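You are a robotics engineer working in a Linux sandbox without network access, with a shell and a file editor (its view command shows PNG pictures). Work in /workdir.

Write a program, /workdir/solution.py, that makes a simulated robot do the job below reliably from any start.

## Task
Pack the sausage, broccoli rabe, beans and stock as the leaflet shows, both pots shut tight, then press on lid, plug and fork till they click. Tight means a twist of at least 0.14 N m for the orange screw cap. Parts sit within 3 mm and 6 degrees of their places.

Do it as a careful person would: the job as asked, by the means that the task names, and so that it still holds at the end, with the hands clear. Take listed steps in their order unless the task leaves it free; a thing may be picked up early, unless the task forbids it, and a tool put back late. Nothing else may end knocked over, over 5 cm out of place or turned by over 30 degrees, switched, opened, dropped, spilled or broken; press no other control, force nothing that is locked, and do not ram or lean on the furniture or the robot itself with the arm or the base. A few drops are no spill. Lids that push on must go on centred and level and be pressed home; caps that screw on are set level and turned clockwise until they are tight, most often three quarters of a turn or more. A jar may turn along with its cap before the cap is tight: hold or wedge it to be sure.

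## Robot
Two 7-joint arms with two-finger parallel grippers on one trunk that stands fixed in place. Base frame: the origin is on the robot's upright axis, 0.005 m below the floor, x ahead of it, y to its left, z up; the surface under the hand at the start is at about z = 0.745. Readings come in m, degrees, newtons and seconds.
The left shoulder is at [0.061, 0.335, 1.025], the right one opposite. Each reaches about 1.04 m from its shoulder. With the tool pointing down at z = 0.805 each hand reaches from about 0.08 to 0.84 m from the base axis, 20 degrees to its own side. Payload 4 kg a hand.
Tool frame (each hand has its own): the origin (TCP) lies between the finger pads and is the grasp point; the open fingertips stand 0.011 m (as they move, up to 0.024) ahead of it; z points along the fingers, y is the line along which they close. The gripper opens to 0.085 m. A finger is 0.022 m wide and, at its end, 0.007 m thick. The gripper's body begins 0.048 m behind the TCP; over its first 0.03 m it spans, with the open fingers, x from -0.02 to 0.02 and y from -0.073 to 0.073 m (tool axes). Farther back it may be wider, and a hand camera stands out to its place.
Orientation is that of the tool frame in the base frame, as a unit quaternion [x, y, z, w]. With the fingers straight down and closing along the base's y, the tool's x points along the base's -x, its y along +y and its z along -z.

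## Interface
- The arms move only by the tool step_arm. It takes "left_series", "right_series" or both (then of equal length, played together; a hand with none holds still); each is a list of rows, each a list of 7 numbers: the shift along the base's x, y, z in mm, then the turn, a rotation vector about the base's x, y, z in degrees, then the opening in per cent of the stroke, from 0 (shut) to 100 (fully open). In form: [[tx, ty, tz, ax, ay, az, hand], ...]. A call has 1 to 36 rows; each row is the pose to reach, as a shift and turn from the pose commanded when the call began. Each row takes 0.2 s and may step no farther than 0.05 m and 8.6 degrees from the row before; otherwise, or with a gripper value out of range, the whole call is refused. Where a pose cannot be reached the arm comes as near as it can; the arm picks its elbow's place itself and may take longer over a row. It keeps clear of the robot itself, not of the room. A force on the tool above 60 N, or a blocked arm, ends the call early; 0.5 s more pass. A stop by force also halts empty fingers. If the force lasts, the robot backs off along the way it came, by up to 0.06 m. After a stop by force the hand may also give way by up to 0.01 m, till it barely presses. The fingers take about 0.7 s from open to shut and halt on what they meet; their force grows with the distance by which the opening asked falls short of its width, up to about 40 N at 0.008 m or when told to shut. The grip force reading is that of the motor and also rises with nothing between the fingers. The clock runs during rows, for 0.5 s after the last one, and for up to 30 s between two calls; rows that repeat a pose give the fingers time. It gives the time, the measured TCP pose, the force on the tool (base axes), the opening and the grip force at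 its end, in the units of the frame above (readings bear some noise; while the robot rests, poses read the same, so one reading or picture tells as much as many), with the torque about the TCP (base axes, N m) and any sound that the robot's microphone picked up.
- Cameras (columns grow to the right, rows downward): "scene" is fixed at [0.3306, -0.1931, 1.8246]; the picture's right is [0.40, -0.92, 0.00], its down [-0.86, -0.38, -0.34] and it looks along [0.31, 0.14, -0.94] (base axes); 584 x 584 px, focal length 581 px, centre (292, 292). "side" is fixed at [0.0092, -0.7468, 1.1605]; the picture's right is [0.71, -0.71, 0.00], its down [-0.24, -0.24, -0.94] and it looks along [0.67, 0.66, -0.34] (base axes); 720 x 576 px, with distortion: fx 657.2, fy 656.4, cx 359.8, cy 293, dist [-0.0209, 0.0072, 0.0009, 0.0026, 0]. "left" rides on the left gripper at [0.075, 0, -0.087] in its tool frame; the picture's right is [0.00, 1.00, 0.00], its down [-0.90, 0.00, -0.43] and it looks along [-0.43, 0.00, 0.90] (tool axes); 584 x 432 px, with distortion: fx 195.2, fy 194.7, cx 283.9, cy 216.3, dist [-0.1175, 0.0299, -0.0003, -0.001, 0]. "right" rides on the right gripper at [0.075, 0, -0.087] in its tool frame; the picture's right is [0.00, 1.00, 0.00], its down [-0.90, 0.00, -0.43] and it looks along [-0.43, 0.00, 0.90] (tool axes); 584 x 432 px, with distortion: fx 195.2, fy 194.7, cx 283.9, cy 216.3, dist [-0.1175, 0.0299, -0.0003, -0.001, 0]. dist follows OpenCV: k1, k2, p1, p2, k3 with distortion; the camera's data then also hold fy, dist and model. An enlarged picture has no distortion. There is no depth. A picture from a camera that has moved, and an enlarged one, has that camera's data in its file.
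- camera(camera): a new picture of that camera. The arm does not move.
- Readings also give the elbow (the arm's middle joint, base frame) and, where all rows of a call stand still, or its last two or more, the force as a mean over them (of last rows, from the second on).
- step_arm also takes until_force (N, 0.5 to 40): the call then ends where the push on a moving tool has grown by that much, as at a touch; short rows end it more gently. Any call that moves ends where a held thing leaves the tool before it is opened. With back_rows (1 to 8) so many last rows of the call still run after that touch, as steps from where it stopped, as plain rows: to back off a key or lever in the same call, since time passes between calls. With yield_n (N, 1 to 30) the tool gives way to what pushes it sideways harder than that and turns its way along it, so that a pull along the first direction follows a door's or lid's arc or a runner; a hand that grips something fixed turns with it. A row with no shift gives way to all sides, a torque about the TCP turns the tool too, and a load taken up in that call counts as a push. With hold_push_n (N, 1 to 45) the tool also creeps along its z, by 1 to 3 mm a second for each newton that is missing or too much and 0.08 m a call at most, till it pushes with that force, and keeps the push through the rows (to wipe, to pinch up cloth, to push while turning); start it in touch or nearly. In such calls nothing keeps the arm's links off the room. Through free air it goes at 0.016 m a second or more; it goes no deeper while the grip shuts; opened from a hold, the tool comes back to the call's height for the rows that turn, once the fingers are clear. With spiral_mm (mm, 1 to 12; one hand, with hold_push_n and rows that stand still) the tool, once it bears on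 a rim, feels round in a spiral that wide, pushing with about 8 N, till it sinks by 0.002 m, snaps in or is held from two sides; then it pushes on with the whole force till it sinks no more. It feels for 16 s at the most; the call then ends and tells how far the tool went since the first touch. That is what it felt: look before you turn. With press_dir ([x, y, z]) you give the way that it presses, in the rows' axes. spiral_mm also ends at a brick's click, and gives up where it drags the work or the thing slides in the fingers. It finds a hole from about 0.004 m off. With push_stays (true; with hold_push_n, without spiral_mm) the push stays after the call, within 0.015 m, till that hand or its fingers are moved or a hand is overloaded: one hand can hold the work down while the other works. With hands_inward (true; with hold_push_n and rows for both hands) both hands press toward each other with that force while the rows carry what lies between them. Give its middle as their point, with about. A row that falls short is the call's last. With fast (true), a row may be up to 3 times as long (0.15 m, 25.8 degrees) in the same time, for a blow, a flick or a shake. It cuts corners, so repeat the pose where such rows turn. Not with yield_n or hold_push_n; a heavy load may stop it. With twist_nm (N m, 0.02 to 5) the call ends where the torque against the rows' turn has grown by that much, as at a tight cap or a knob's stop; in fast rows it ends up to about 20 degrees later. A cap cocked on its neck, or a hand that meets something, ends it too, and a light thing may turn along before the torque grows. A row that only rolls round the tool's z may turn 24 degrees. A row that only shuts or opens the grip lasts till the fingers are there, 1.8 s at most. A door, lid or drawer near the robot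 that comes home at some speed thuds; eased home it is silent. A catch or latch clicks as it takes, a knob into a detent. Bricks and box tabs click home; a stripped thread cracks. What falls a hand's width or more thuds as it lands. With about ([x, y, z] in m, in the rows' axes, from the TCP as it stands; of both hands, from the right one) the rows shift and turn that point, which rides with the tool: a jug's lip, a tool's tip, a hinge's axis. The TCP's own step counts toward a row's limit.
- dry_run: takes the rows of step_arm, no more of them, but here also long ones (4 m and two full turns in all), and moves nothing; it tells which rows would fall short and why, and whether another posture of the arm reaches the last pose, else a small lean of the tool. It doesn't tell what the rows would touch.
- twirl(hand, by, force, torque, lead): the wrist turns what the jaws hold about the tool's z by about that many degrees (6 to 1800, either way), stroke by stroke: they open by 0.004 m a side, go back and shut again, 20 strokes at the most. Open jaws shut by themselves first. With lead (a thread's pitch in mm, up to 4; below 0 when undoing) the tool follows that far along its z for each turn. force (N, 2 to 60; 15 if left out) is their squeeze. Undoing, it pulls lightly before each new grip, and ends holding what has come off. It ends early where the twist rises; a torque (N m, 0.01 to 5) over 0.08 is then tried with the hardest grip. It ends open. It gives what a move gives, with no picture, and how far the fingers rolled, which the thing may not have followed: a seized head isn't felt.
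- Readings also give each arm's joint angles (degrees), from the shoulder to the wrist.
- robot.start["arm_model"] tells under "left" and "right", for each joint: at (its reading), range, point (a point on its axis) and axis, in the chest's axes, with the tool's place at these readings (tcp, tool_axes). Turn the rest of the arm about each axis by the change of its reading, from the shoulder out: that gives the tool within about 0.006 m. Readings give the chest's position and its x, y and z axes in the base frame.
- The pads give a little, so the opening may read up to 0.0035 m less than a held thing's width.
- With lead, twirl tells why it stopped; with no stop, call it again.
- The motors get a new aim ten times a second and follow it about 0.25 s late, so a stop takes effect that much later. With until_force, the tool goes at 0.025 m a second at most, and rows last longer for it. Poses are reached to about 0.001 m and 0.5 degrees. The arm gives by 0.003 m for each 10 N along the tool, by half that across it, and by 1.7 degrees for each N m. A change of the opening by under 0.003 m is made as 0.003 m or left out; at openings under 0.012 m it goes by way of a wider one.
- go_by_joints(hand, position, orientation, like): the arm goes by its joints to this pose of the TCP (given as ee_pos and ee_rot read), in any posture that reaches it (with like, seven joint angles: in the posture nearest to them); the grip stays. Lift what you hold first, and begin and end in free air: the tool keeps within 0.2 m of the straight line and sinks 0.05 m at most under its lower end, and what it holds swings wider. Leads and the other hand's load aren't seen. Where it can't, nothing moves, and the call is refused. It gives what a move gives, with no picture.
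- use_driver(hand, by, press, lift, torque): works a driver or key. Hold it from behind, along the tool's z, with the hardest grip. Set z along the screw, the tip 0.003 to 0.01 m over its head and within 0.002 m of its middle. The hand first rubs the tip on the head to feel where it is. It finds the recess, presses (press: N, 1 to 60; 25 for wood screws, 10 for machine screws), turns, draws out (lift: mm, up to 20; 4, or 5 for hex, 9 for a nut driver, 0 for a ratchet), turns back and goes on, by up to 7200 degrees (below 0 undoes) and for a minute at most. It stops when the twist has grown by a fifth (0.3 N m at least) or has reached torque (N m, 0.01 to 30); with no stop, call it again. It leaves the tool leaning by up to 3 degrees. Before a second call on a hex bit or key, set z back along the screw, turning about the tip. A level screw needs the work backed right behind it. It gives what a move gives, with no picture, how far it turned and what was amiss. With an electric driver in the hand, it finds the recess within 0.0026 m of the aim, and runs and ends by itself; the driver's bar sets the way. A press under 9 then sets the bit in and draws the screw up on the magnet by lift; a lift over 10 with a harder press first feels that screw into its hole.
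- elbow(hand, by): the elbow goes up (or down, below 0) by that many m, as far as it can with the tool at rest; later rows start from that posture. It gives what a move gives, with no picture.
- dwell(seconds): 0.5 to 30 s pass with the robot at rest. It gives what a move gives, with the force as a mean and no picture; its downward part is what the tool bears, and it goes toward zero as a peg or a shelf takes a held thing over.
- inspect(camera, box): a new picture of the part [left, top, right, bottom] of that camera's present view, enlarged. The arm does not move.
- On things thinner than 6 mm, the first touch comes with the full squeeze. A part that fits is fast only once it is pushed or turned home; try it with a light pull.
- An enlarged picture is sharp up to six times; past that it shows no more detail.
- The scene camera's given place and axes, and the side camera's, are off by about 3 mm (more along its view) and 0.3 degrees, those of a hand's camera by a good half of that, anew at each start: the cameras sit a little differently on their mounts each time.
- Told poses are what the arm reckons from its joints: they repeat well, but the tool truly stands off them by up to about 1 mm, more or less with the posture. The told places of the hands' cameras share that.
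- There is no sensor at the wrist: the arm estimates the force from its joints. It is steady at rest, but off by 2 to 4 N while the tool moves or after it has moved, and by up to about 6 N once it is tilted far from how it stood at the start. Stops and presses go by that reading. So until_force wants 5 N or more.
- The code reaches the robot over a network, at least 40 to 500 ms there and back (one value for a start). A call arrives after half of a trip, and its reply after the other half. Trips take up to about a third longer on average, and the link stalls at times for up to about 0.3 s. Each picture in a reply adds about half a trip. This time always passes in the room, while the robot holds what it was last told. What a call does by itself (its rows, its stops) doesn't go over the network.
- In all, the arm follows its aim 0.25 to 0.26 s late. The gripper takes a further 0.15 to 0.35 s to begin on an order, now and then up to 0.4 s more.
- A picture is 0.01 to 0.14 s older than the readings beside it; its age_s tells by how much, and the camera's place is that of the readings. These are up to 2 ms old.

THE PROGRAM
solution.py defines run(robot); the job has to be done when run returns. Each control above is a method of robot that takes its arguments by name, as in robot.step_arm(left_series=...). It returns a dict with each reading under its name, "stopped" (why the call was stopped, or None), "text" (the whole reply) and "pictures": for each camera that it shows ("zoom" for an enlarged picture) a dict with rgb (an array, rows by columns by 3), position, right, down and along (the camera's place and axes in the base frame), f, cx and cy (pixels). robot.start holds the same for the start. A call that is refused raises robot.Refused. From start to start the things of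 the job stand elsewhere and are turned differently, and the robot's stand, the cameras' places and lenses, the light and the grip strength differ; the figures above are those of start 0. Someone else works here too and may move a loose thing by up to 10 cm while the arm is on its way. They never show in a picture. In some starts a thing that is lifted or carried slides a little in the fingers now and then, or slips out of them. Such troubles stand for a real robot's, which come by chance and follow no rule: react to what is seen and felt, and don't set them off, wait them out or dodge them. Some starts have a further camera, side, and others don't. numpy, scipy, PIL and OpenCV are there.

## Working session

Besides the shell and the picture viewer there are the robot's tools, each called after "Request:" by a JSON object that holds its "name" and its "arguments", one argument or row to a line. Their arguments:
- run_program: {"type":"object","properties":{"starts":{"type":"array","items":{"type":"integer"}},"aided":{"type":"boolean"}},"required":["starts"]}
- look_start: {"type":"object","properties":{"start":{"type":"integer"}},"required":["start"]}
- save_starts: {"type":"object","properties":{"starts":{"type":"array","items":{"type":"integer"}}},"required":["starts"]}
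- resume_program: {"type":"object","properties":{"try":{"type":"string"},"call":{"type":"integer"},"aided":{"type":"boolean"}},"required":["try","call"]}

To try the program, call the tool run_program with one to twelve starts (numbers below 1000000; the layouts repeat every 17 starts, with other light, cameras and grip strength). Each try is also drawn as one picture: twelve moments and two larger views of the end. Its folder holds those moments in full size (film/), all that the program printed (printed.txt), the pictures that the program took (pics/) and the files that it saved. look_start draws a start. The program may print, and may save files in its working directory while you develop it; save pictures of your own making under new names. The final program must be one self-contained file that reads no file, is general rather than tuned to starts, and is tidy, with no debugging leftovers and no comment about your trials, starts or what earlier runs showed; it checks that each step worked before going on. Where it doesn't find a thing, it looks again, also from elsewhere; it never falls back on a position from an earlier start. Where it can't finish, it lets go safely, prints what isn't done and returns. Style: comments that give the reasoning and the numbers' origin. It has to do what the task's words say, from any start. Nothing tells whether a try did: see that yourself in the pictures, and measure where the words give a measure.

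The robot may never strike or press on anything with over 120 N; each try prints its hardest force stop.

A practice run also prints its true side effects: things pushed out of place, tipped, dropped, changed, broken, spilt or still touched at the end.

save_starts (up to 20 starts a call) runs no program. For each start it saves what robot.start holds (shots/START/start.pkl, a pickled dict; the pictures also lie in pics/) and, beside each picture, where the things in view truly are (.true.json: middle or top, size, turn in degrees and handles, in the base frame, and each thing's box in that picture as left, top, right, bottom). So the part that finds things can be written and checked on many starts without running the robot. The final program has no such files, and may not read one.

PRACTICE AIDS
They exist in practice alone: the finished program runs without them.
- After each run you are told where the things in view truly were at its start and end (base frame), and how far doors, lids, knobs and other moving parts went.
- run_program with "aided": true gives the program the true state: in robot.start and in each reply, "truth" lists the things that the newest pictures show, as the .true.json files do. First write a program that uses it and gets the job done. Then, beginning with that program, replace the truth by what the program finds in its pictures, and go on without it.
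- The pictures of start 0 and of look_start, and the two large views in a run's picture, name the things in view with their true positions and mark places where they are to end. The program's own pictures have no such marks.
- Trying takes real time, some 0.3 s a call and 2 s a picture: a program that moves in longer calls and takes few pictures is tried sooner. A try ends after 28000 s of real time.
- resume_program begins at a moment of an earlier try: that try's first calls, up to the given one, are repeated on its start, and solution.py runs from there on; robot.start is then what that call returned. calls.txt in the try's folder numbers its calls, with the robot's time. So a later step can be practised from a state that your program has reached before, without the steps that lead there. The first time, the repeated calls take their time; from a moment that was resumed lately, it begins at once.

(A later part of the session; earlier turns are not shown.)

```bash
cd /workdir && cat src/50_fit.py src/60_bench.py
```

```text
# ----------------------------------------------------------------------------- fitting outlines

def outline(view, pieces, spacing):
    """Points along the pieces' joint outline, with the way along it and the way out of it."""
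    found = []
    for piece in pieces:
        local = apply(inv(view.pose), piece)
        flat = np.float32(local[:, :2] / np.maximum(local[:, 2:], 1))
        corners = piece[cv2.convexHull(flat, returnPoints=False)[:, 0]]
        sides = np.roll(corners, -1, axis=0) - corners
        rays = (corners - view.eye) / norm(corners - view.eye, axis=1, keepdims=True)
        out = np.cross(sides, rays)
        lengths = norm(out, axis=1) + 1e-9          # as foreshortened in the picture
        marks = np.arange(spacing / 2, lengths.sum(), spacing)
        side = np.searchsorted(np.cumsum(lengths), marks)
        along, out = sides[side] / lengths[side, None], out[side] / lengths[side, None]
        points = corners[side] + along * (marks - np.cumsum(lengths)[side] + lengths[side])[:, None]
        others = view.paint([other for other in pieces if other is not piece])
        free = ~view.under(others, view.pixels(points + out))
        found.append(np.stack([points, along, out])[:, free])
    return np.concatenate(found, axis=1)


def trace(view, edge, pose, span, sharp):
    """Seeks the edge within a span to both sides of where the pose puts it: roughly by colour,
    or sharply by the steepest change. Gives points, their way out, offsets and their merit,
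    which is below zero where the point is hidden."""
    pieces = [apply(pose, piece) for piece in edge.pieces]
    spacing = np.clip(np.ptp(np.vstack(edge.pieces), axis=0).max() / 40, 0.6, 3)
    points, along, out = outline(view, pieces, spacing)
    offsets = np.arange(-16, 17) * span / 12
    sheet = points[:, None] + offsets[:, None] * out[:, None]
    colours = np.mean([view.colours(sheet + aside * spacing * along[:, None])
                       for aside in (-0.4, 0, 0.4)], axis=0)
    match = edge.colour.match(view.tones(colours))

    def sides(values, near, far):
        return [np.mean([values[:, 4 + way * k:29 + way * k] for k in range(near, far + 1)], axis=0)
                for way in (-1, 1)]

    inner, outer = sides(match, 1, 4)
    merit = outer - inner if edge.sort == "window" else inner - outer
    bright = colours.mean(2)
    level = bright.mean(1, keepdims=True) + 20
    if edge.sort == "line":
        merit = (bright[:, 4:29] - np.maximum(*sides(bright, 4, 4))) / level * 25
    elif edge.sort == "rim":
        merit = np.subtract(*sides(bright, 1, 3)) / level * 8
    elif sharp:
        change = norm(np.subtract(*sides(colours, 1, 3)), axis=2) / level
        merit = change * (2 + 4 * np.clip(merit.max(1, keepdims=True), 0, 1))
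    weighed = merit * (1 - 0.4 * (offsets[4:29] / span) ** 2)
    best = weighed.argmax(1)
    peak = np.maximum(merit - 0.7 * merit[np.arange(len(best)), best, None], 0) * (
        np.abs(np.arange(25) - best[:, None]) < 4) + 1e-9
    shown = (view.shows(view.pixels(points)) & view.shows(view.pixels(points + 1.5 * out))
             & ~view.screened(points))
    return (points, out, peak @ offsets[4:29] / peak.sum(1),
            np.where(shown, np.clip(weighed.max(1), 0, 1), -1))


def fit(views, kind, pose, doubt, span=8):
    """Moves a pose till the thing's outline lies on the pictures' edges. Doubt is how far the
    pose may be off, along and about its length, its width and the vertical; it settles what the
    pictures leave open, mainly depth. Also gives the share of the outline in view that the pictures bear out."""
    guess = pose
    axes = np.kron(np.eye(2), turn(z=heading(pose[:3, 1]) - 90)[:3, :3])
    stiffness = axes / np.square(doubt) @ axes.T
    finest = max(1.5, 2 * min(norm(pose[:3, 3] - view.eye) / view.picture["f"] for view in views))
    stages = [(wide, False) for wide in (32, 32, 16, 16, 8, 8, 4) if wide <= span]
    for span, sharp in stages + [(finest + 1, True), (finest, True), (finest, True)]:
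        traces = [trace(view, edge, pose, span, sharp) for view in views for edge in kind.edges
                  if edge.sort not in (("mass",) if sharp else ("rim", "line"))]
        points, out, offset, merit = map(np.concatenate, zip(*traces))
        slopes = np.c_[out, np.radians(np.cross(points - pose[:3, 3], out))]
        step = np.zeros(6)
        # Neighbouring points err alike, so the whole outline counts as some 20 measurements.
        for scatter in np.geomspace(span, max(span / 6, 1.5 * kind.rough), 4):
            weight = np.maximum(merit, 0) ** 2 * 20 / len(merit) * (1.5 / scatter) ** 2 / (
                1 + ((offset - slopes @ step) / scatter) ** 2) ** 2
            step = np.linalg.solve(slopes.T * weight @ slopes + stiffness,
                                   slopes.T * weight @ offset + stiffness @ between(pose, guess))
        pose = moved(pose, step)
    borne = (merit > 0.3) & (np.abs(offset - slopes @ step) < finest / 4 + 1.5 * kind.rough)
    return pose, borne.sum() / max((merit >= 0).sum(), 0.3 * len(merit))


def figure(kind, pose, paint):
    """Masks of where the thing shows its colour, and of a band round that where it should not.
    The band is widest at the ends, so that a piece of something longer is no match."""
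    middle = kind.points.mean(0)
    body, *inner = kind.edges
    inside = paint([apply(pose, piece) for piece in body.pieces])
    for edge in inner:
        if edge.sort == "window":
            inside &= 1 - paint([apply(pose, piece) for piece in edge.pieces])
    size = np.ptp(kind.points[:, :2], axis=0)
    growth = np.r_[1 + np.clip(0.35 * size, 12, 40) / size, 1]
    return inside > 0, paint([apply(pose, middle + (piece - middle) * growth)
                              for piece in body.pieces]) > inside


def likeness(view, kind, pose):
    """How well the colours bear the pose out, from 0 to 1."""
    means = []
    for mask in figure(kind, pose, view.paint):
        match = kind.edges[0].colour.match(view.tones(view.rgb[mask & (view.covered == 0)]))
        means.append(match.sum() / max(len(match), 0.4 * mask.sum(), 1))
    return means[0] - means[1]


def posture(view, kind, pose, doubt, span):
    """Fits a thing that may lie either way round, or the plug, which may lie on its side."""
    def clarity(result):
        merit = np.concatenate([trace(view, edge, result[0], 2.0, True)[3]
                                for edge in kind.marks or kind.edges])
        return np.where(merit < 0, 0.3, merit).mean() + (0 if kind.marks else result[1])

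    guesses = [pose, pose @ turn(z=180)] if kind.period == 360 else [pose]
    if kind is PLUG:        # lying, it rests on its flange and its knob, tipped by 99 degrees
        x, y, z = apply(pose, [0, 0, 11])
        ground = z - (7.8 if tilt(pose) > 55 else 11)
        guesses += [shift(x, y, ground)] + [shift(x, y, ground + 7.8) @ turn(z=angle) @ turn(y=99)
                                            @ shift(z=-11) for angle in range(0, 360, 40)]
    return max((fit([view], kind, guess, doubt, span) for guess in guesses), key=clarity)


def candidates(view, kind, middle, radius, count, angles):
    """Rough poses where the thing may stand within a radius of the middle, the best first.
    The picture is laid flat at the thing's own height and matched with its figure at each turn."""
    size = np.ptp(kind.points[:, :2], axis=0).max()
    cell = max(2.0, size / 70)
    height = middle[2] + kind.points[:, 2].mean()
    half = int(0.8 * size / cell) + 8
    steps = np.arange(-radius - half * cell, radius + half * cell, cell)
    xs, ys = np.meshgrid(middle[0] + steps, middle[1] + steps)
    sheet = np.stack([xs, ys, np.full_like(xs, height)], -1)
    shown = view.shows(view.pixels(sheet.reshape(-1, 3))).reshape(xs.shape)
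    match = np.where(shown, kind.edges[0].colour.match(view.tones(view.colours(sheet))), 0.25)

    def paint(pieces):
        mask = np.zeros((2 * half + 1,) * 2, np.uint8)
        for piece in pieces:
            rays = piece - view.eye
            flat = (view.eye + rays * (height - view.eye[2]) / rays[:, 2:] - middle)[:, :2]
            cv2.fillConvexPoly(mask, cv2.convexHull(np.int32((flat / cell + half).round())), 1)
        return mask

    best, turns = np.zeros(xs.shape), np.zeros(xs.shape)
    for angle in angles or range(0, kind.period or 1, 6):
        inside, band = figure(kind, shift(*middle) @ turn(z=angle), paint)
        pattern = inside / inside.sum() - band / max(band.sum(), 1)
        score = cv2.filter2D(np.float32(match), -1, np.float32(pattern))
        turns[score > best] = angle
        best = np.maximum(best, score)
    best[np.hypot(xs - middle[0], ys - middle[1]) > radius] = 0
    poses = []
    while len(poses) < count and best.max() > 0.2:
        peak = np.unravel_index(best.argmax(), best.shape)
        poses.append(shift(xs[peak], ys[peak], middle[2]) @ turn(z=turns[peak]))
        best[distance(apply(inv(poses[-1]), sheet.reshape(-1, 3)) * [1, 1, 0], kind.solids[:2])
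             .reshape(xs.shape) < 15] = 0
    return poses


def seek(view, kind, middle, radius, count=1, angles=None, least=0.25):
    """The likeliest poses of so many things of a kind, upright on the level of the middle."""
    span = 8 if np.ptp(kind.points) < 150 else 16 if np.ptp(kind.points) < 300 else 32
    rated = []
    for rough in candidates(view, kind, np.asarray(middle), radius, count + 3, angles):
        pose, support = fit([view], kind, rough, (20, 20, 0.5, 0.01, 0.01, 10), span)
        rated.append((likeness(view, kind, pose) * (0.5 + support), pose))
    poses = []
    for score, pose in sorted(rated, key=lambda pair: -pair[0]):
        if score > least and all(apart(pose, other) > 20 for other in poses):
            poses.append(pose)
    return poses[:count]
# ------------------------------------------------------------------------- the bench, and plans

@dataclass(eq=False)
class Thing:
    kind: Kind
    pose: np.ndarray

    @property
    def lying(self):
        return tilt(self.pose) > 55


@dataclass
class Plan:
    """A grip, and the poses in which the part is taken and left. These are turned so that the
    grip suits them, which makes no odds to a part that is round or alike at both ends."""
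    cost: float
    arm: Arm
    grip: np.ndarray        # the tool's pose in the part's axes
    take: np.ndarray
    leave: np.ndarray
    goal: np.ndarray        # where the part is to end, whichever way round


def grips(thing, most_pitch):
    """(cost, grip) for the ways to hold a thing. The hand leans only about the line along which
    the jaws close, so that the pads stay flat on the part."""
    hold = HOLDS[thing.kind]

    def by_corner(x, z, pitch, corner):
        return (shift(x, 0, z) @ turn(y=pitch) @ DOWN
                @ shift(-corner * PAD_HALF, 0, -tip_ahead(hold.width)))

    if thing.lying:
        # To stand it up the hand leans one way as it takes it and the other as it leaves it,
        # with one corner of the pads just off the table each time.
        radius = hold.width / 2 - 1
        return [(5, by_corner(-side * radius, hold.tip + PAD_HALF * np.tan(np.radians(pitch)) - 1,
                              side * pitch, -side))
                for pitch in (30, 36, 42, 54) for side in (-1, 1) if most_pitch > 45
                ] + [(0, by_corner(-radius, hold.tip + PAD_HALF, 95, 0))] * (most_pitch > 95)
    found = []
    for pitch in (0, -10, 10, -20, 20, -30, 30, -45, -60):
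        corner = np.sign(pitch)
        for rank, along in enumerate(hold.shifts if abs(pitch) <= most_pitch else ()):
            grip = by_corner(along + corner * PAD_HALF * (1 - abs(pitch) / 65), hold.tip, pitch,
                             corner)
            ends = [grip, shift(along) @ turn(z=180) @ shift(-along) @ grip]
            sides = (-86.5, 86.5) if thing.kind is BOX else (0,)
            found += [(abs(pitch) / 5 + 2 * ((rank + 1) // 2), shift(y=side) @ end)
                      for end in ends[:2 if thing.kind.period == 360 else 1] for side in sides]
    return sorted(found, key=lambda pair: pair[0])


@lru_cache(maxsize=None)
def symmetries(kind, leaving):
    """Costs and turns that leave a part as it was. A sausage may also be rolled a little, and a
    bundle stood on the edge of its foot, from where it falls flat."""
    rolls = [(0, np.eye(4))]
    if kind is SAUSAGE:
        rolls += [(abs(roll) / 4, shift(z=12.5) @ turn(x=roll) @ shift(z=-12.5))
                  for roll in (-7, 7, -14, 14)]
    if kind is BUNDLE and leaving:
        rolls += [(5, shift(z=2.7) @ turn(x=roll)) for roll in (-8, 8)]
    costs, turns = zip(*[(cost, turn(z=angle) @ roll) for cost, roll in rolls
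                         for angle in range(0, 360, kind.period or 15)])
    return np.array(costs), np.array(turns)


def nearest(arms, pose):
    return min(arms, key=lambda arm: arm.polar(pose)[1])


class Bench:
    """What is known of the table and the things on it."""

    def __init__(self):
        self.level = 740.0      # the table top, until a hand camera has measured it
        self.things = []        # all that is not packed, the box too
        self.packed = []        # places that are filled
        self.overview = None    # the last scene picture with the arms out of the way

    def all(self, kind):
        return [thing for thing in self.things if thing.kind is kind]

    @property
    def box(self):
        return self.all(BOX)[0]

    @property
    def top(self):
        """What a carried part has to pass over."""
        return self.level + max([RIM] + [place.pose[2, 3] + place.kind.height
                                         for place in self.packed])

    def wanted(self, kind):
        return sum(place.kind is kind and place not in self.packed for place in PLACES)

    def box_sign(self):
        """What shows where the box stands, and its pose on the box."""
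        return (BOX, np.eye(4)) if self.wanted(LID) else (LID, shift(z=LID_TOP - 12.7))

    def update(self, kind, poses, eye):
        """Takes in where the things of a kind were seen from afar. One that stands on something
        is nearer along the line of sight than it seemed. Fixtures are kept if they don't show."""
        if not poses and kind not in HOLDS:
            return
        known = self.all(kind)
        self.things = [thing for thing in self.things if thing.kind is not kind]
        for pose in poses:
            sight = eye - pose[:3, 3]
            if kind in HOLDS and kind not in (LID, DIVIDER):
                rise = np.mean(self.ground(Thing(kind, pose))) - self.level
                pose = shift(*sight * rise / sight[2]) @ pose
            same = [thing for thing in known if norm(
                np.cross(thing.pose[:3, 3] - pose[:3, 3], sight / norm(sight))) < 4
                and (not kind.period or abs(thing.pose[:3, 0] @ pose[:3, 0]) > 0.995)]
            self.things.append(same[0] if same else Thing(kind, pose))

    def others(self, but):
        contents = [Thing(place.kind, self.box.pose @ place.pose) for place in self.packed]
        return [thing for thing in self.things + contents if thing is not but]

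    def clearance(self, points, others):
        """The least distance from the points to the other things, up to 30 mm."""
        least = 30.0
        for thing in others:
            local = apply(inv(thing.pose), points)
            low, high = thing.kind.bounds
            near = local[((local > low - least) & (local < high + least)).all(1)]
            if len(near):
                least = min(least, distance(near, thing.kind.solids).min())
                if least < -1:
                    break
        return least

    def ground(self, thing):
        """The lowest and the highest of what lies under a thing."""
        points = apply(thing.pose, thing.kind.shell * 1.1)
        levels = np.full(len(points), self.level)
        for other in self.others(thing):
            if other.kind in (BOARD, LID, BOX):
                base = other.kind.solids[0]
                over = distance(apply(inv(other.pose), points) * [1, 1, 0] + [0, 0, 1], [base]) < 0
                levels[over] = np.maximum(levels[over], other.pose[2, 3] + base[2] + base[5])
        return levels.min(), levels.max()

    def screens(self):
        """What may hide a part's outline from a hand camera."""
        return [(self.box.pose, WALLS)] + [
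            (thing.pose, thing.kind.solids) for thing in self.others(None)
            if thing.kind is RACK or thing.kind is DIVIDER and thing not in self.things]

    def room(self, tool, gap, others):
        """The hand's clearance. The table may come close, as its height is well known."""
        points = apply(tool, hand_points(round(gap)))
        lowest = apply(tool, hand_points(round(max(gap - 8, 0))))[:, 2].min()
        return -99 if min(lowest, points[:, 2].min()) < self.level + 0.7 else self.clearance(
            points, others)

    def stance(self, arm, kind, grip, pose, others, leaving, spare):
        """(cost, stance) of the best way to have the part at a pose in this grip, or None.
        To take a part the jaws need more room, as its spot is less sure than its place."""
        hold, best = HOLDS[kind], None
        gap = hold.free + (0 if leaving else 4)
        sweeps = (0, -CAP_START / 2, -CAP_START) if leaving and kind is CAP else (0,)
        others = [other for other in others
                  if apart(other.pose, pose) < 170 + norm(other.kind.bounds[1][:2])]
        if not kind.period and tilt(pose) > 3:      # of a tipped one, start with its y level
            pose = pose @ turn(z=heading(pose[2, :2]))
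        costs, turns = symmetries(kind, leaving)
        tools = np.array([pose @ turns @ turn(z=sweep) @ grip for sweep in sweeps])
        costs = (costs + np.abs(arm.twist(tools[0])) / 60
                 + np.maximum(norm(arm.wrist(tools[0]), axis=1) - 600, 0) / 60)
        if apart(arm.aim, pose) < 60:       # a hand that is there already should not swing round
            cos = (np.einsum("nij,ij->n", tools[0][:, :3, :3], arm.aim[:3, :3]) - 1) / 2
            costs = costs + np.minimum(np.degrees(np.arccos(np.clip(cos, -1, 1))) / 10, 4)
        for index in sorted(np.flatnonzero(arm.reaches(tools, HOVER, spare).all(0)),
                            key=costs.item):
            for drop in hold.drops if leaving else (0,):
                cost = costs[index] + drop / 2
                if best and cost >= best[0]:
                    break
                room = min(self.room(shift(z=drop) @ tool, gap, others) for tool in tools[:, index])
                cost += max((2 if leaving else 6) - room, 0)
                if room > (0.3 if leaving else -1.0) and (not best or cost < best[0]):
                    best = cost, shift(z=drop) @ pose @ turns[index]
        return best

    def plan(self, arms, thing, goal, most_pitch, spare=6.0):
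        """The best plan to bring a thing to a pose in one grip, or None."""
        others, best = self.others(thing), None
        for (cost, grip), arm in itertools.product(grips(thing, most_pitch), arms):
            if best and cost >= best.cost:
                break
            take = self.stance(arm, thing.kind, grip, thing.pose, others, False, spare)
            leave = take and self.stance(arm, thing.kind, grip, goal, others, True, spare / 2)
            if leave and (not best or cost + take[0] + leave[0] < best.cost):
                best = Plan(cost + take[0] + leave[0], arm, grip, take[1], leave[1], goal)
        return best

    def spots(self, thing):
        """(clearance, pose) for the free spots to set a thing down: on the board, or where the
        scene picture shows the table or showed a part."""
        if thing.kind is LID:       # too large for those, but it lies well across the open box
            return [(30, self.box.pose @ shift(z=RIM) @ turn(z=angle)) for angle in (-90, 90)]
        if thing.kind is DIVIDER:   # it stands nowhere but in its rack
            return [(30, rack.pose @ slot) for rack in self.all(RACK) for slot in IN_RACK
                    if all(apart(rack.pose @ slot, other.pose) > 15
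                           for other in self.all(DIVIDER) if other is not thing)]
        others = self.others(thing)
        view, found = self.overview, []
        margin = 1 + 8 / thing.kind.bounds[1] * [1, 1, 0]
        for x, y, angle in grid(range(250, 800, 25), range(-550, 551, 25),
                                range(0, min(thing.kind.period, 180) or 1, 45)):
            pose = shift(x, y, self.level) @ turn(z=angle + heading(thing.pose[:3, 0]))
            foot = apply(pose, thing.kind.shell[::4] * margin)
            boards = [board for board in self.all(BOARD) if distance(
                apply(inv(board.pose), foot + [0, 0, 6]), BOARD.solids).max() < 0]
            if boards:
                pose = shift(z=BOARD.height) @ pose
            elif not ((BLUE.match(view.tones(view.colours(foot[None])))[0] > 0.3)
                      | view.under(view.covered, view.pixels(foot))).mean() > 0.95:
                continue
            room = self.clearance(apply(pose, thing.kind.shell),
                                  [other for other in others if other not in boards])
            if room > 10:
                found += [(room, pose @ turn(z=end))
                          for end in range(0, thing.kind.period or 1, 180)]
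        return found

    def relay(self, arms, thing, goal):
        """A plan that brings a thing to a free spot from which it can go on to its goal: for
        the other hand to take it, or for a new grip. A thing that can't be stood up as it lies
        is first laid down facing the shoulder."""
        def awkward(spot):
            return (max(abs(nearest(arms, end).polar(spot[1])[1] - 500) for end in (thing.pose, goal))
                    - 8 * spot[0])

        spots = [pose for _, pose in sorted(self.spots(thing), key=awkward)]
        plans = []
        for spot in spots[:12] + spots[12::max(len(spots) // 40, 1)]:
            onward = self.without(thing).plan(arms, Thing(thing.kind, spot), goal,
                                              HOLDS[thing.kind].pitch, 12.0)
            first = onward and self.plan(arms, thing, spot, 60)
            if first:
                first.cost += onward.cost + 6
                plans.append(first)
                if len(plans) == 4:
                    break
        if plans:
            return min(plans, key=lambda plan: plan.cost)
        for spot, arm in itertools.product(spots[:5] if thing.lying else [], arms):
            swing = arm.polar(spot)[0] + 180 - heading(thing.pose[:3, 2])
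            laid = moved(thing.pose, np.r_[spot[:3, 3] - [*thing.pose[:2, 3], self.ground(thing)[1]],
                                           0, 0, swing])
            if first := self.plan(arms, thing, laid, 100):
                return first
        return None

    def choose(self, arms, places):
        """The next move toward filling one of these places: a thing, a plan, and the place,
        which is None if the thing only goes to a free spot for now."""
        moves = []
        for place in places:
            for thing in self.all(place.kind):
                plan = self.plan(arms, thing, self.box.pose @ place.pose, HOLDS[place.kind].pitch)
                moves.append((plan.cost if plan else np.inf, thing, plan, place))
        _, thing, plan, place = min(moves, key=lambda move: move[0])
        if not plan or plan.cost > 12:
            relay = self.relay(arms, thing, self.box.pose @ place.pose)
            if relay and (not plan or relay.cost < plan.cost):
                return thing, relay, None
        return thing, plan, place

    def resting_place(self, arm, thing, grip):
        """The nearest pose in which a held thing can be left; at worst where it was taken."""
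        others = self.others(thing)
        ways = (self.stance(arm, thing.kind, grip, spot, others, True, 0) for _, spot in sorted(
            self.spots(thing), key=lambda spot: apart(spot[1], arm.aim) - 8 * spot[0]))
        return next((way[1] for way in ways if way), thing.pose)

    def plan_slide(self, arms, goal):
        """A plan to slide the box to a pose; its contents go along."""
        kind, on_box = self.box_sign()
        take, leave = self.box.pose @ on_box, goal @ on_box
        others = [thing for thing in self.others(self.box) if thing.kind is not kind]
        plans = [Plan(cost + abs(arm.twist(take @ grip)) / 60, arm, grip, take, leave, goal)
                 for (cost, grip), arm in itertools.product(grips(Thing(kind, take), 30), arms)
                 if arm.reaches(np.array([take, leave]) @ grip, HOVER, 4).all()
                 and self.room(take @ grip, HOLDS[kind].free + 8, others) > 2]
        return min(plans, key=lambda plan: plan.cost, default=None)

    def without(self, thing):
        bench = copy.copy(self)
        bench.things = [other for other in self.things if other is not thing]
        return bench

    def effort(self, arms, box):
        """What the remaining work in and right beside the box would cost, were it to stand there.
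        What can't be got at counts 100."""
        def cost_of(part, arms, others, leaving):
            return next((cost + way[0] for cost, grip in grips(part, HOLDS[part.kind].pitch)
                         for arm in arms if (way := self.stance(
                             arm, part.kind, grip, part.pose, others, leaving, 5))), 100)

        others = self.all(LEAFLET) + [Thing(BOX, box)]
        total = sum(cost_of(part, arms, others + self.all(BOARD), False)
                    for part in self.all(SAUSAGE) + self.all(FORK)
                    if self.clearance(apply(part.pose, part.kind.shell), others) < 25)
        for place in PLACES:
            part = Thing(place.kind, box @ place.pose)
            if place not in self.packed:
                total += cost_of(part, arms, others, True)
            others.append(part)
        return total

    def handier(self, arms):
        """A pose nearer the robot to which the box can slide so that more of its places come
        within reach, or None. Short slides are preferred: they need not be undone."""
        box = self.box
        best = (self.effort(arms, box.pose) - 50, None)
        if best[0] < 50:
            return None
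        others = [thing for thing in self.things if thing is not box]
        for far, side, angle in grid((25, 42, 70, 100), (0, -30, 30, -60, 60), (0, -10, 10, -22, 22)):
            way = np.r_[apply(turn(z=heading(-box.pose[:2, 3]) + side), [far, 0, 0]), 0, 0, angle]
            if all(self.clearance(apply(moved(box.pose, way * share), BOX.shell), others) > 7 * share
                   for share in (1, 0.65, 0.3)) and self.plan_slide(arms, moved(box.pose, way)):
                pose = moved(box.pose, way)
                cost = self.effort(arms, pose) + abs(angle) / 3 + 25 * (far > STRAY)
                best = min(best, (cost, pose), key=lambda pair: pair[0])
        return best[1]
```

```bash
cd /workdir && sed -n 1,290p src/70_job.py
```

```text
# ------------------------------------------------------------------------------------- the job

class Lost(Setback):
    """A thing is not where it was thought to be."""


FLAT = (8, 8, 1.2, 0.05, 0.05, 8)       # doubt in the pose of a thing that stands on known ground
SURE = 0.55                             # the least share of an outline that a picture must bear out


class Job:
    def __init__(self, robot):
        self.robot = robot
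        self.arms = [Arm(robot, side) for side in ("left", "right")]
        self.eyes = {arm: Camera(robot, arm.side, arm) for arm in self.arms}
        self.scene = Camera(robot, "scene")
        self.bench = Bench()
        self.calibrated = []
        self.load = None            # (arm, thing) while a thing is held
        self.in_hand = None         # that thing's pose in the tool's axes
        self.box_home = None        # where the box stood before the robot drew it nearer

    # ---- moving about

    def travel(self, arm, goal):
        """Brings the hand to the goal, over all things and round the leaflet."""
        points = hand_points(round(arm.opening))[::3]
        if self.load and self.load[0] is arm:
            points = np.vstack([points, apply(self.in_hand, self.load[1].kind.shell)])
        below = max(pose[2, 3] - apply(pose, points)[:, 2].min() for pose in (arm.aim, goal))
        leaflets = self.bench.all(LEAFLET)
        for inward in (0, 60, 120, 200):
            poses = arm.route(goal, self.bench.top + 12 + below, inward)
            rooms = [self.bench.clearance(apply(pose, points), leaflets) for pose in poses]
            if min(rooms) >= min(15, rooms[0] - 2, rooms[-1] - 2):
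                break
        if not arm.follow(poses) and arm.reading["stopped"]:
            raise Setback(f"the {arm.side} arm was stopped: {arm.reading['stopped']}")
        arm.raise_elbow()
        if norm(between(arm.aim, goal)) > 1 and not arm.line(goal):
            raise Setback(f"the {arm.side} arm falls short")

    def park(self, arms):
        for arm in arms:
            if norm(between(arm.aim, arm.home)) > 20:
                self.travel(arm, arm.home)

    def go(self, arm, goal):
        self.park([other for other in self.arms if other is not arm])
        way = between(arm.aim, goal)
        if norm(way[:2]) > 15 or norm(way[3:]) > 12:
            self.travel(arm, goal)
        elif norm(way) > 0.2:
            arm.line(goal)

    def look_down(self, arm, point, height):
        """A wide picture from above a point. The camera is pitched by 25 degrees on the hand."""
        azimuth, radius = arm.polar(shift(*point))[:2]
        poses = [arm.from_polar(azimuth, radius, self.bench.level + height, 0, pitch, 0)
                 for pitch in (-25, -10, 10, -40, -50)]
        self.go(arm, next((pose for pose in poses if arm.reaches(pose)),
                          arm.within_reach(poses[-1 if radius > 500 else 2])))
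        return self.eyes[arm].look(rings((1.5 * height, point[2]), at=point))

    # ---- seeing

    def look_at(self, arm, kind, pose, margin=8):
        view = self.eyes[arm].look(apply(pose, kind.points), margin)
        if kind not in (BOX, LID):
            view.screens = self.bench.screens()
        return view

    def calibrate(self, arm):
        """Finds how a hand camera truly sits, which is some mm off the told place: its shift
        from the finger pads, seen against the box's pale floor, its tilt from the level rim."""
        if arm in self.calibrated:
            return
        camera, box = self.eyes[arm], self.bench.box
        arm.jaws(60)
        wide = self.look_down(arm, box.pose[:3, 3], 125)
        camera.balance(wide)
        tool = camera.stood
        pads = Kind("pads", [Edge(DARK, [
            apply(shift(z=tip_ahead(arm.gap) - 15.2) @ turn(x=90),
                  slab(PAD_HALF, 15, 3.5, side * arm.gap / 2, side * (arm.gap / 2 + PAD_THICK)))
            for side in (-1, 1)])], [])
        close = camera.look(apply(tool, pads.points), 8)
        close.covered[:] = 0
        for _ in range(3):
            seen, pad_support = fit([close], pads, tool, (5, 5, 5, 0.01, 0.01, 0.2))
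            wide.place(tool @ inv(seen) @ wide.pose)
            pose, support = posture(wide, BOX, box.pose, (15, 15, 15, 0.3, 0.3, 5), 16)
            wide.place(moved(tool, np.r_[0, 0, 0, -lean(pose[:3, 2])]) @ inv(tool) @ wide.pose)
            close.place(wide.pose)
        if min(support, pad_support) < SURE:
            raise Lost("the box does not show clearly")
        camera.error = inv(tool) @ wide.pose @ inv(camera.mount)
        box.pose = levelled(pose)
        self.calibrated.append(arm)
        self.bench.level += (box.pose[2, 3] - self.bench.level) / len(self.calibrated)

    def survey(self):
        """Finds all that is not packed yet in the scene picture. What is found is masked out,
        so the plainest things come first."""
        bench = self.bench
        self.park([arm for arm in self.arms if not self.load or arm is not self.load[0]])
        view = bench.overview = self.scene.look()
        self.scene.balance(view)
        middle = np.array([600, 0, bench.level])
        self.find_box(view, middle, 750)
        box = bench.box.pose
        for place in bench.packed:
            if place.kind is not LID:
                view.cover(place.kind, box @ place.pose)
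        behind = box[:3, 1] * np.sign(box[0, 1])
        for kind in (LEAFLET, LID, RACK, DIVIDER, POT_LID, CAP, PLUG, BUNDLE, SAUSAGE, STOCK,
                     BEANS, FORK, BOARD, RING):
            count = bench.wanted(kind) if kind in HOLDS else 1
            if kind is LEAFLET:
                poses = seek(view, kind, box[:3, 3] + 170 * behind, 200,
                             angles=list(heading(behind) + np.arange(-48, 49, 6)))
            elif kind is DIVIDER and count == 2 and bench.all(RACK):
                poses = [bench.all(RACK)[0].pose @ slot for slot in IN_RACK]
            elif count == 0 or kind is RACK and bench.wanted(DIVIDER) < 2:
                poses = []
            else:
                poses = seek(view, kind, middle, 750, count)
            if kind in (LID, FORK, PLUG):
                poses = [posture(self.scene.look(apply(pose, kind.points), 15), kind, pose, FLAT,
                                 8)[0] for pose in poses]
            bench.update(kind, poses, view.eye)
            for pose in poses if kind is not LID or bench.wanted(DIVIDER) else []:
                view.cover(kind, pose)

    def find_box(self, view, middle, radius):
        """Seeks the box in a picture; once it is shut, its lid. It keeps its sense of which
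        end is which, as the contents hide the marks."""
        kind, on_box = self.bench.box_sign()
        for pose in seek(view, kind, [*middle[:2], self.bench.level + on_box[2, 3]], radius,
                         least=0.45):
            pose = pose @ inv(on_box)
            if not self.bench.all(BOX):
                self.bench.things.append(Thing(BOX, pose))
            box = self.bench.box
            pose = pose @ turn(z=0 if pose[:3, 0] @ box.pose[:3, 0] > 0 else 180)
            if norm(between(box.pose, pose) * [1, 1, 0, 0, 0, 2]) > 10:
                box.pose = pose
            return True
        return False

    def sweep(self, kind):
        """Looks for a thing all over the table with the hand cameras."""
        for y, x, level in grid((0, -300, -600, 300, 600), (700, 400), [self.bench.level]):
            arm = nearest(self.arms, shift(x, y))
            view = self.look_down(arm, (x, y, level), 210)
            if kind is BOX:
                self.eyes[arm].balance(view)
                if self.find_box(view, (x, y), 250):
                    return
                continue
            for other in self.bench.others(None):
                if other.kind not in (BOX, LID, BOARD, RACK):
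                    view.cover(other.kind, other.pose)
            for pose in seek(view, kind, (x, y, level), 250, least=0.45):
                self.bench.things.append(Thing(kind, pose))
                return
        raise Setback(f"the {kind.name} is nowhere to be seen")

    def measure_box(self, arm):
        """Measures the box from where the hand is, so that the arm's own error drops out."""
        box = self.bench.box
        kind, on_box = self.bench.box_sign()
        view = self.look_at(arm, kind, box.pose @ on_box)
        if self.load and self.load[1].kind is not LID:      # the rim shows through the lid
            view.cover(self.load[1].kind, self.eyes[arm].stood @ self.in_hand)
        for span in (4, 16):
            pose, support = fit([view], kind, box.pose @ on_box, FLAT, span)
            if support > SURE:
                box.pose = levelled(pose) @ inv(on_box)
                return True
        return False

    def measure(self, arm, thing):
        """Measures a loose thing from above it. Gives the picture and the doubt that was left."""
        low, high = self.bench.ground(thing)
        view = self.look_at(arm, thing.kind, thing.pose, 14)
        roll = 0.05 if thing.kind in (SAUSAGE, FORK) else 10
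        doubts = [(8, 8, 6, roll, 10, 8), (12, 12, 25, 2 * roll, 20, 15)]
        if high - low < 2 and thing.kind is not DIVIDER:
            doubts.insert(0, FLAT if thing.kind is not PLUG else (*FLAT[:5], 40))
        best = None
        for doubt, span in zip(doubts[::-1], (16, 8, 8)):
            pose, support = posture(view, thing.kind, thing.pose, doubt, span)
            if not best or support > best[0] - 0.06:        # the simplest that fits about as well
                best = support, pose, doubt
        if best[0] < SURE or likeness(view, thing.kind, best[1]) < 0.2:
            raise Lost(f"the {thing.kind.name} is not where it was seen")
        thing.pose = best[1]
        return view, best[2]

    def measure_load(self):
        """Measures how the held thing sits in the fingers; it may have slid. The jaws leave it
        free only along their pads and about the line between them."""
        arm, thing = self.load
        view = self.look_at(arm, thing.kind, arm.pose @ self.in_hand)
        tool = arm.aim = self.eyes[arm].stood
        pivot = 0.05 if thing.kind is BUNDLE else 3
        for doubt, span in (((1.2, 0.4, 1.5, 0.3, pivot, 0.7), 4), ((6, 1, 8, 1, 5 * pivot, 3), 16)):
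            pose, support = fit([view], thing.kind, tool @ self.in_hand, doubt, span)
            if support > SURE and arm.gap > HOLDS[thing.kind].width - 3:
                self.in_hand = inv(tool) @ pose
                return
        raise Setback(f"the {thing.kind.name} does not sit in the fingers")

    def misplacement(self, arm, thing, place):
        """How far a part stands from its place, as a share of the task's 3 mm and 6 degrees."""
        goal = self.bench.box.pose @ place.pose
        view = self.look_at(arm, thing.kind, goal, 10)
        doubt = (6, 6, 3, 3, 3, 6) if place.push or place.kind is CAP else (6, 6, 0.7, 0.1, 0.1, 6)
        pose, support = fit([view], thing.kind, goal, doubt)
        if support < SURE:
            raise Lost(f"the {thing.kind.name} does not show in its place")
        thing.pose = pose
        off = between(goal, pose)
        return max(norm(off[:2]) / 3, norm(off[3:6 if thing.kind.period else 5]) / 6)

    # ---- handling

    def pick(self, thing, plan, most_pitch):
        """Takes the thing, and gives the plan as the close look has amended it."""
        arm, hold, bench = plan.arm, HOLDS[thing.kind], self.bench
        arm.jaws(min(hold.width + 24, STROKE))
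        self.go(arm, arm.within_reach(shift(z=HOVER) @ plan.take @ plan.grip))
        first, doubt = self.measure(arm, thing)
        plan = bench.plan([arm], thing, plan.goal, most_pitch, spare=0)
        if not plan:
            raise Setback(f"the {thing.kind.name} needs another plan")
        tool, stance = plan.take @ plan.grip, inv(thing.pose) @ plan.take
        gaps = [min(hold.free + more, STROKE) for more in (20, 12, 6, 2)]
        arm.jaws(next((gap for gap in gaps if bench.room(tool, gap, bench.others(thing)) > min(
            2.0, bench.room(tool, gaps[-1], bench.others(thing)) - 0.1))))
        self.go(arm, shift(z=HOVER) @ tool)
        if not arm.lower(shift(z=4) @ tool, 0):
            raise Lost(f"something is in the way of the fingers at the {thing.kind.name}")
        # A last look: someone may just have moved it, and two pictures tell its height.
        second = self.look_at(arm, thing.kind, thing.pose)
        if fit([second], thing.kind, thing.pose, doubt, 4)[1] < SURE - 0.15:
            raise Lost(f"the {thing.kind.name} has been moved")
        thing.pose = fit([first, second], thing.kind, thing.pose, doubt, 4)[0]
        arm.aim = self.eyes[arm].stood
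        arm.lower(thing.pose @ stance @ plan.grip, 3)
        arm.jaws(hold.squeeze)
        if not hold.width - 2.5 < arm.gap < hold.width + 5.5:
            raise Lost(f"the jaws missed the {thing.kind.name}")
        self.load, self.in_hand = (arm, thing), inv(plan.grip)
        thing.pose = thing.pose @ stance
        return plan

    def let_go(self):
        (arm, thing), self.load = self.load, None
        thing.pose = arm.pose @ self.in_hand
        arm.jaws(HOLDS[thing.kind].free)
        arm.rise(HOVER)

    def hover(self, leave):
        """Carries the load to above where it is to be left, clear of the box and all in it."""
        arm = self.load[0]
        lift = max(self.bench.top + 12 - leave[2, 3], 45 if self.load[1].kind is LID else 25)
        self.go(arm, arm.within_reach(shift(z=lift) @ leave @ inv(self.in_hand)))

    def set_down(self, leave):
        arm = self.load[0]
        self.hover(leave)
        arm.lower(shift(z=-1) @ leave @ inv(self.in_hand), 10)
        self.let_go()

    def line_up(self, plan, place):
        """Measures box and load from above the place; gives the pose in which to leave it."""
        (arm, thing), bench = self.load, self.bench
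        stance = inv(plan.goal) @ plan.leave
        for _ in range(3):
            self.hover(bench.box.pose @ place.pose @ stance)
            self.measure_load()
            before = arm.aim
            if not self.measure_box(arm):
                point = bench.box.pose[:3, 3]
                arm.rise(110)
                if not (self.find_box(self.eyes[arm].look(), point, 160)
                        or self.find_box(self.scene.look(), point, 160)):
                    break
```

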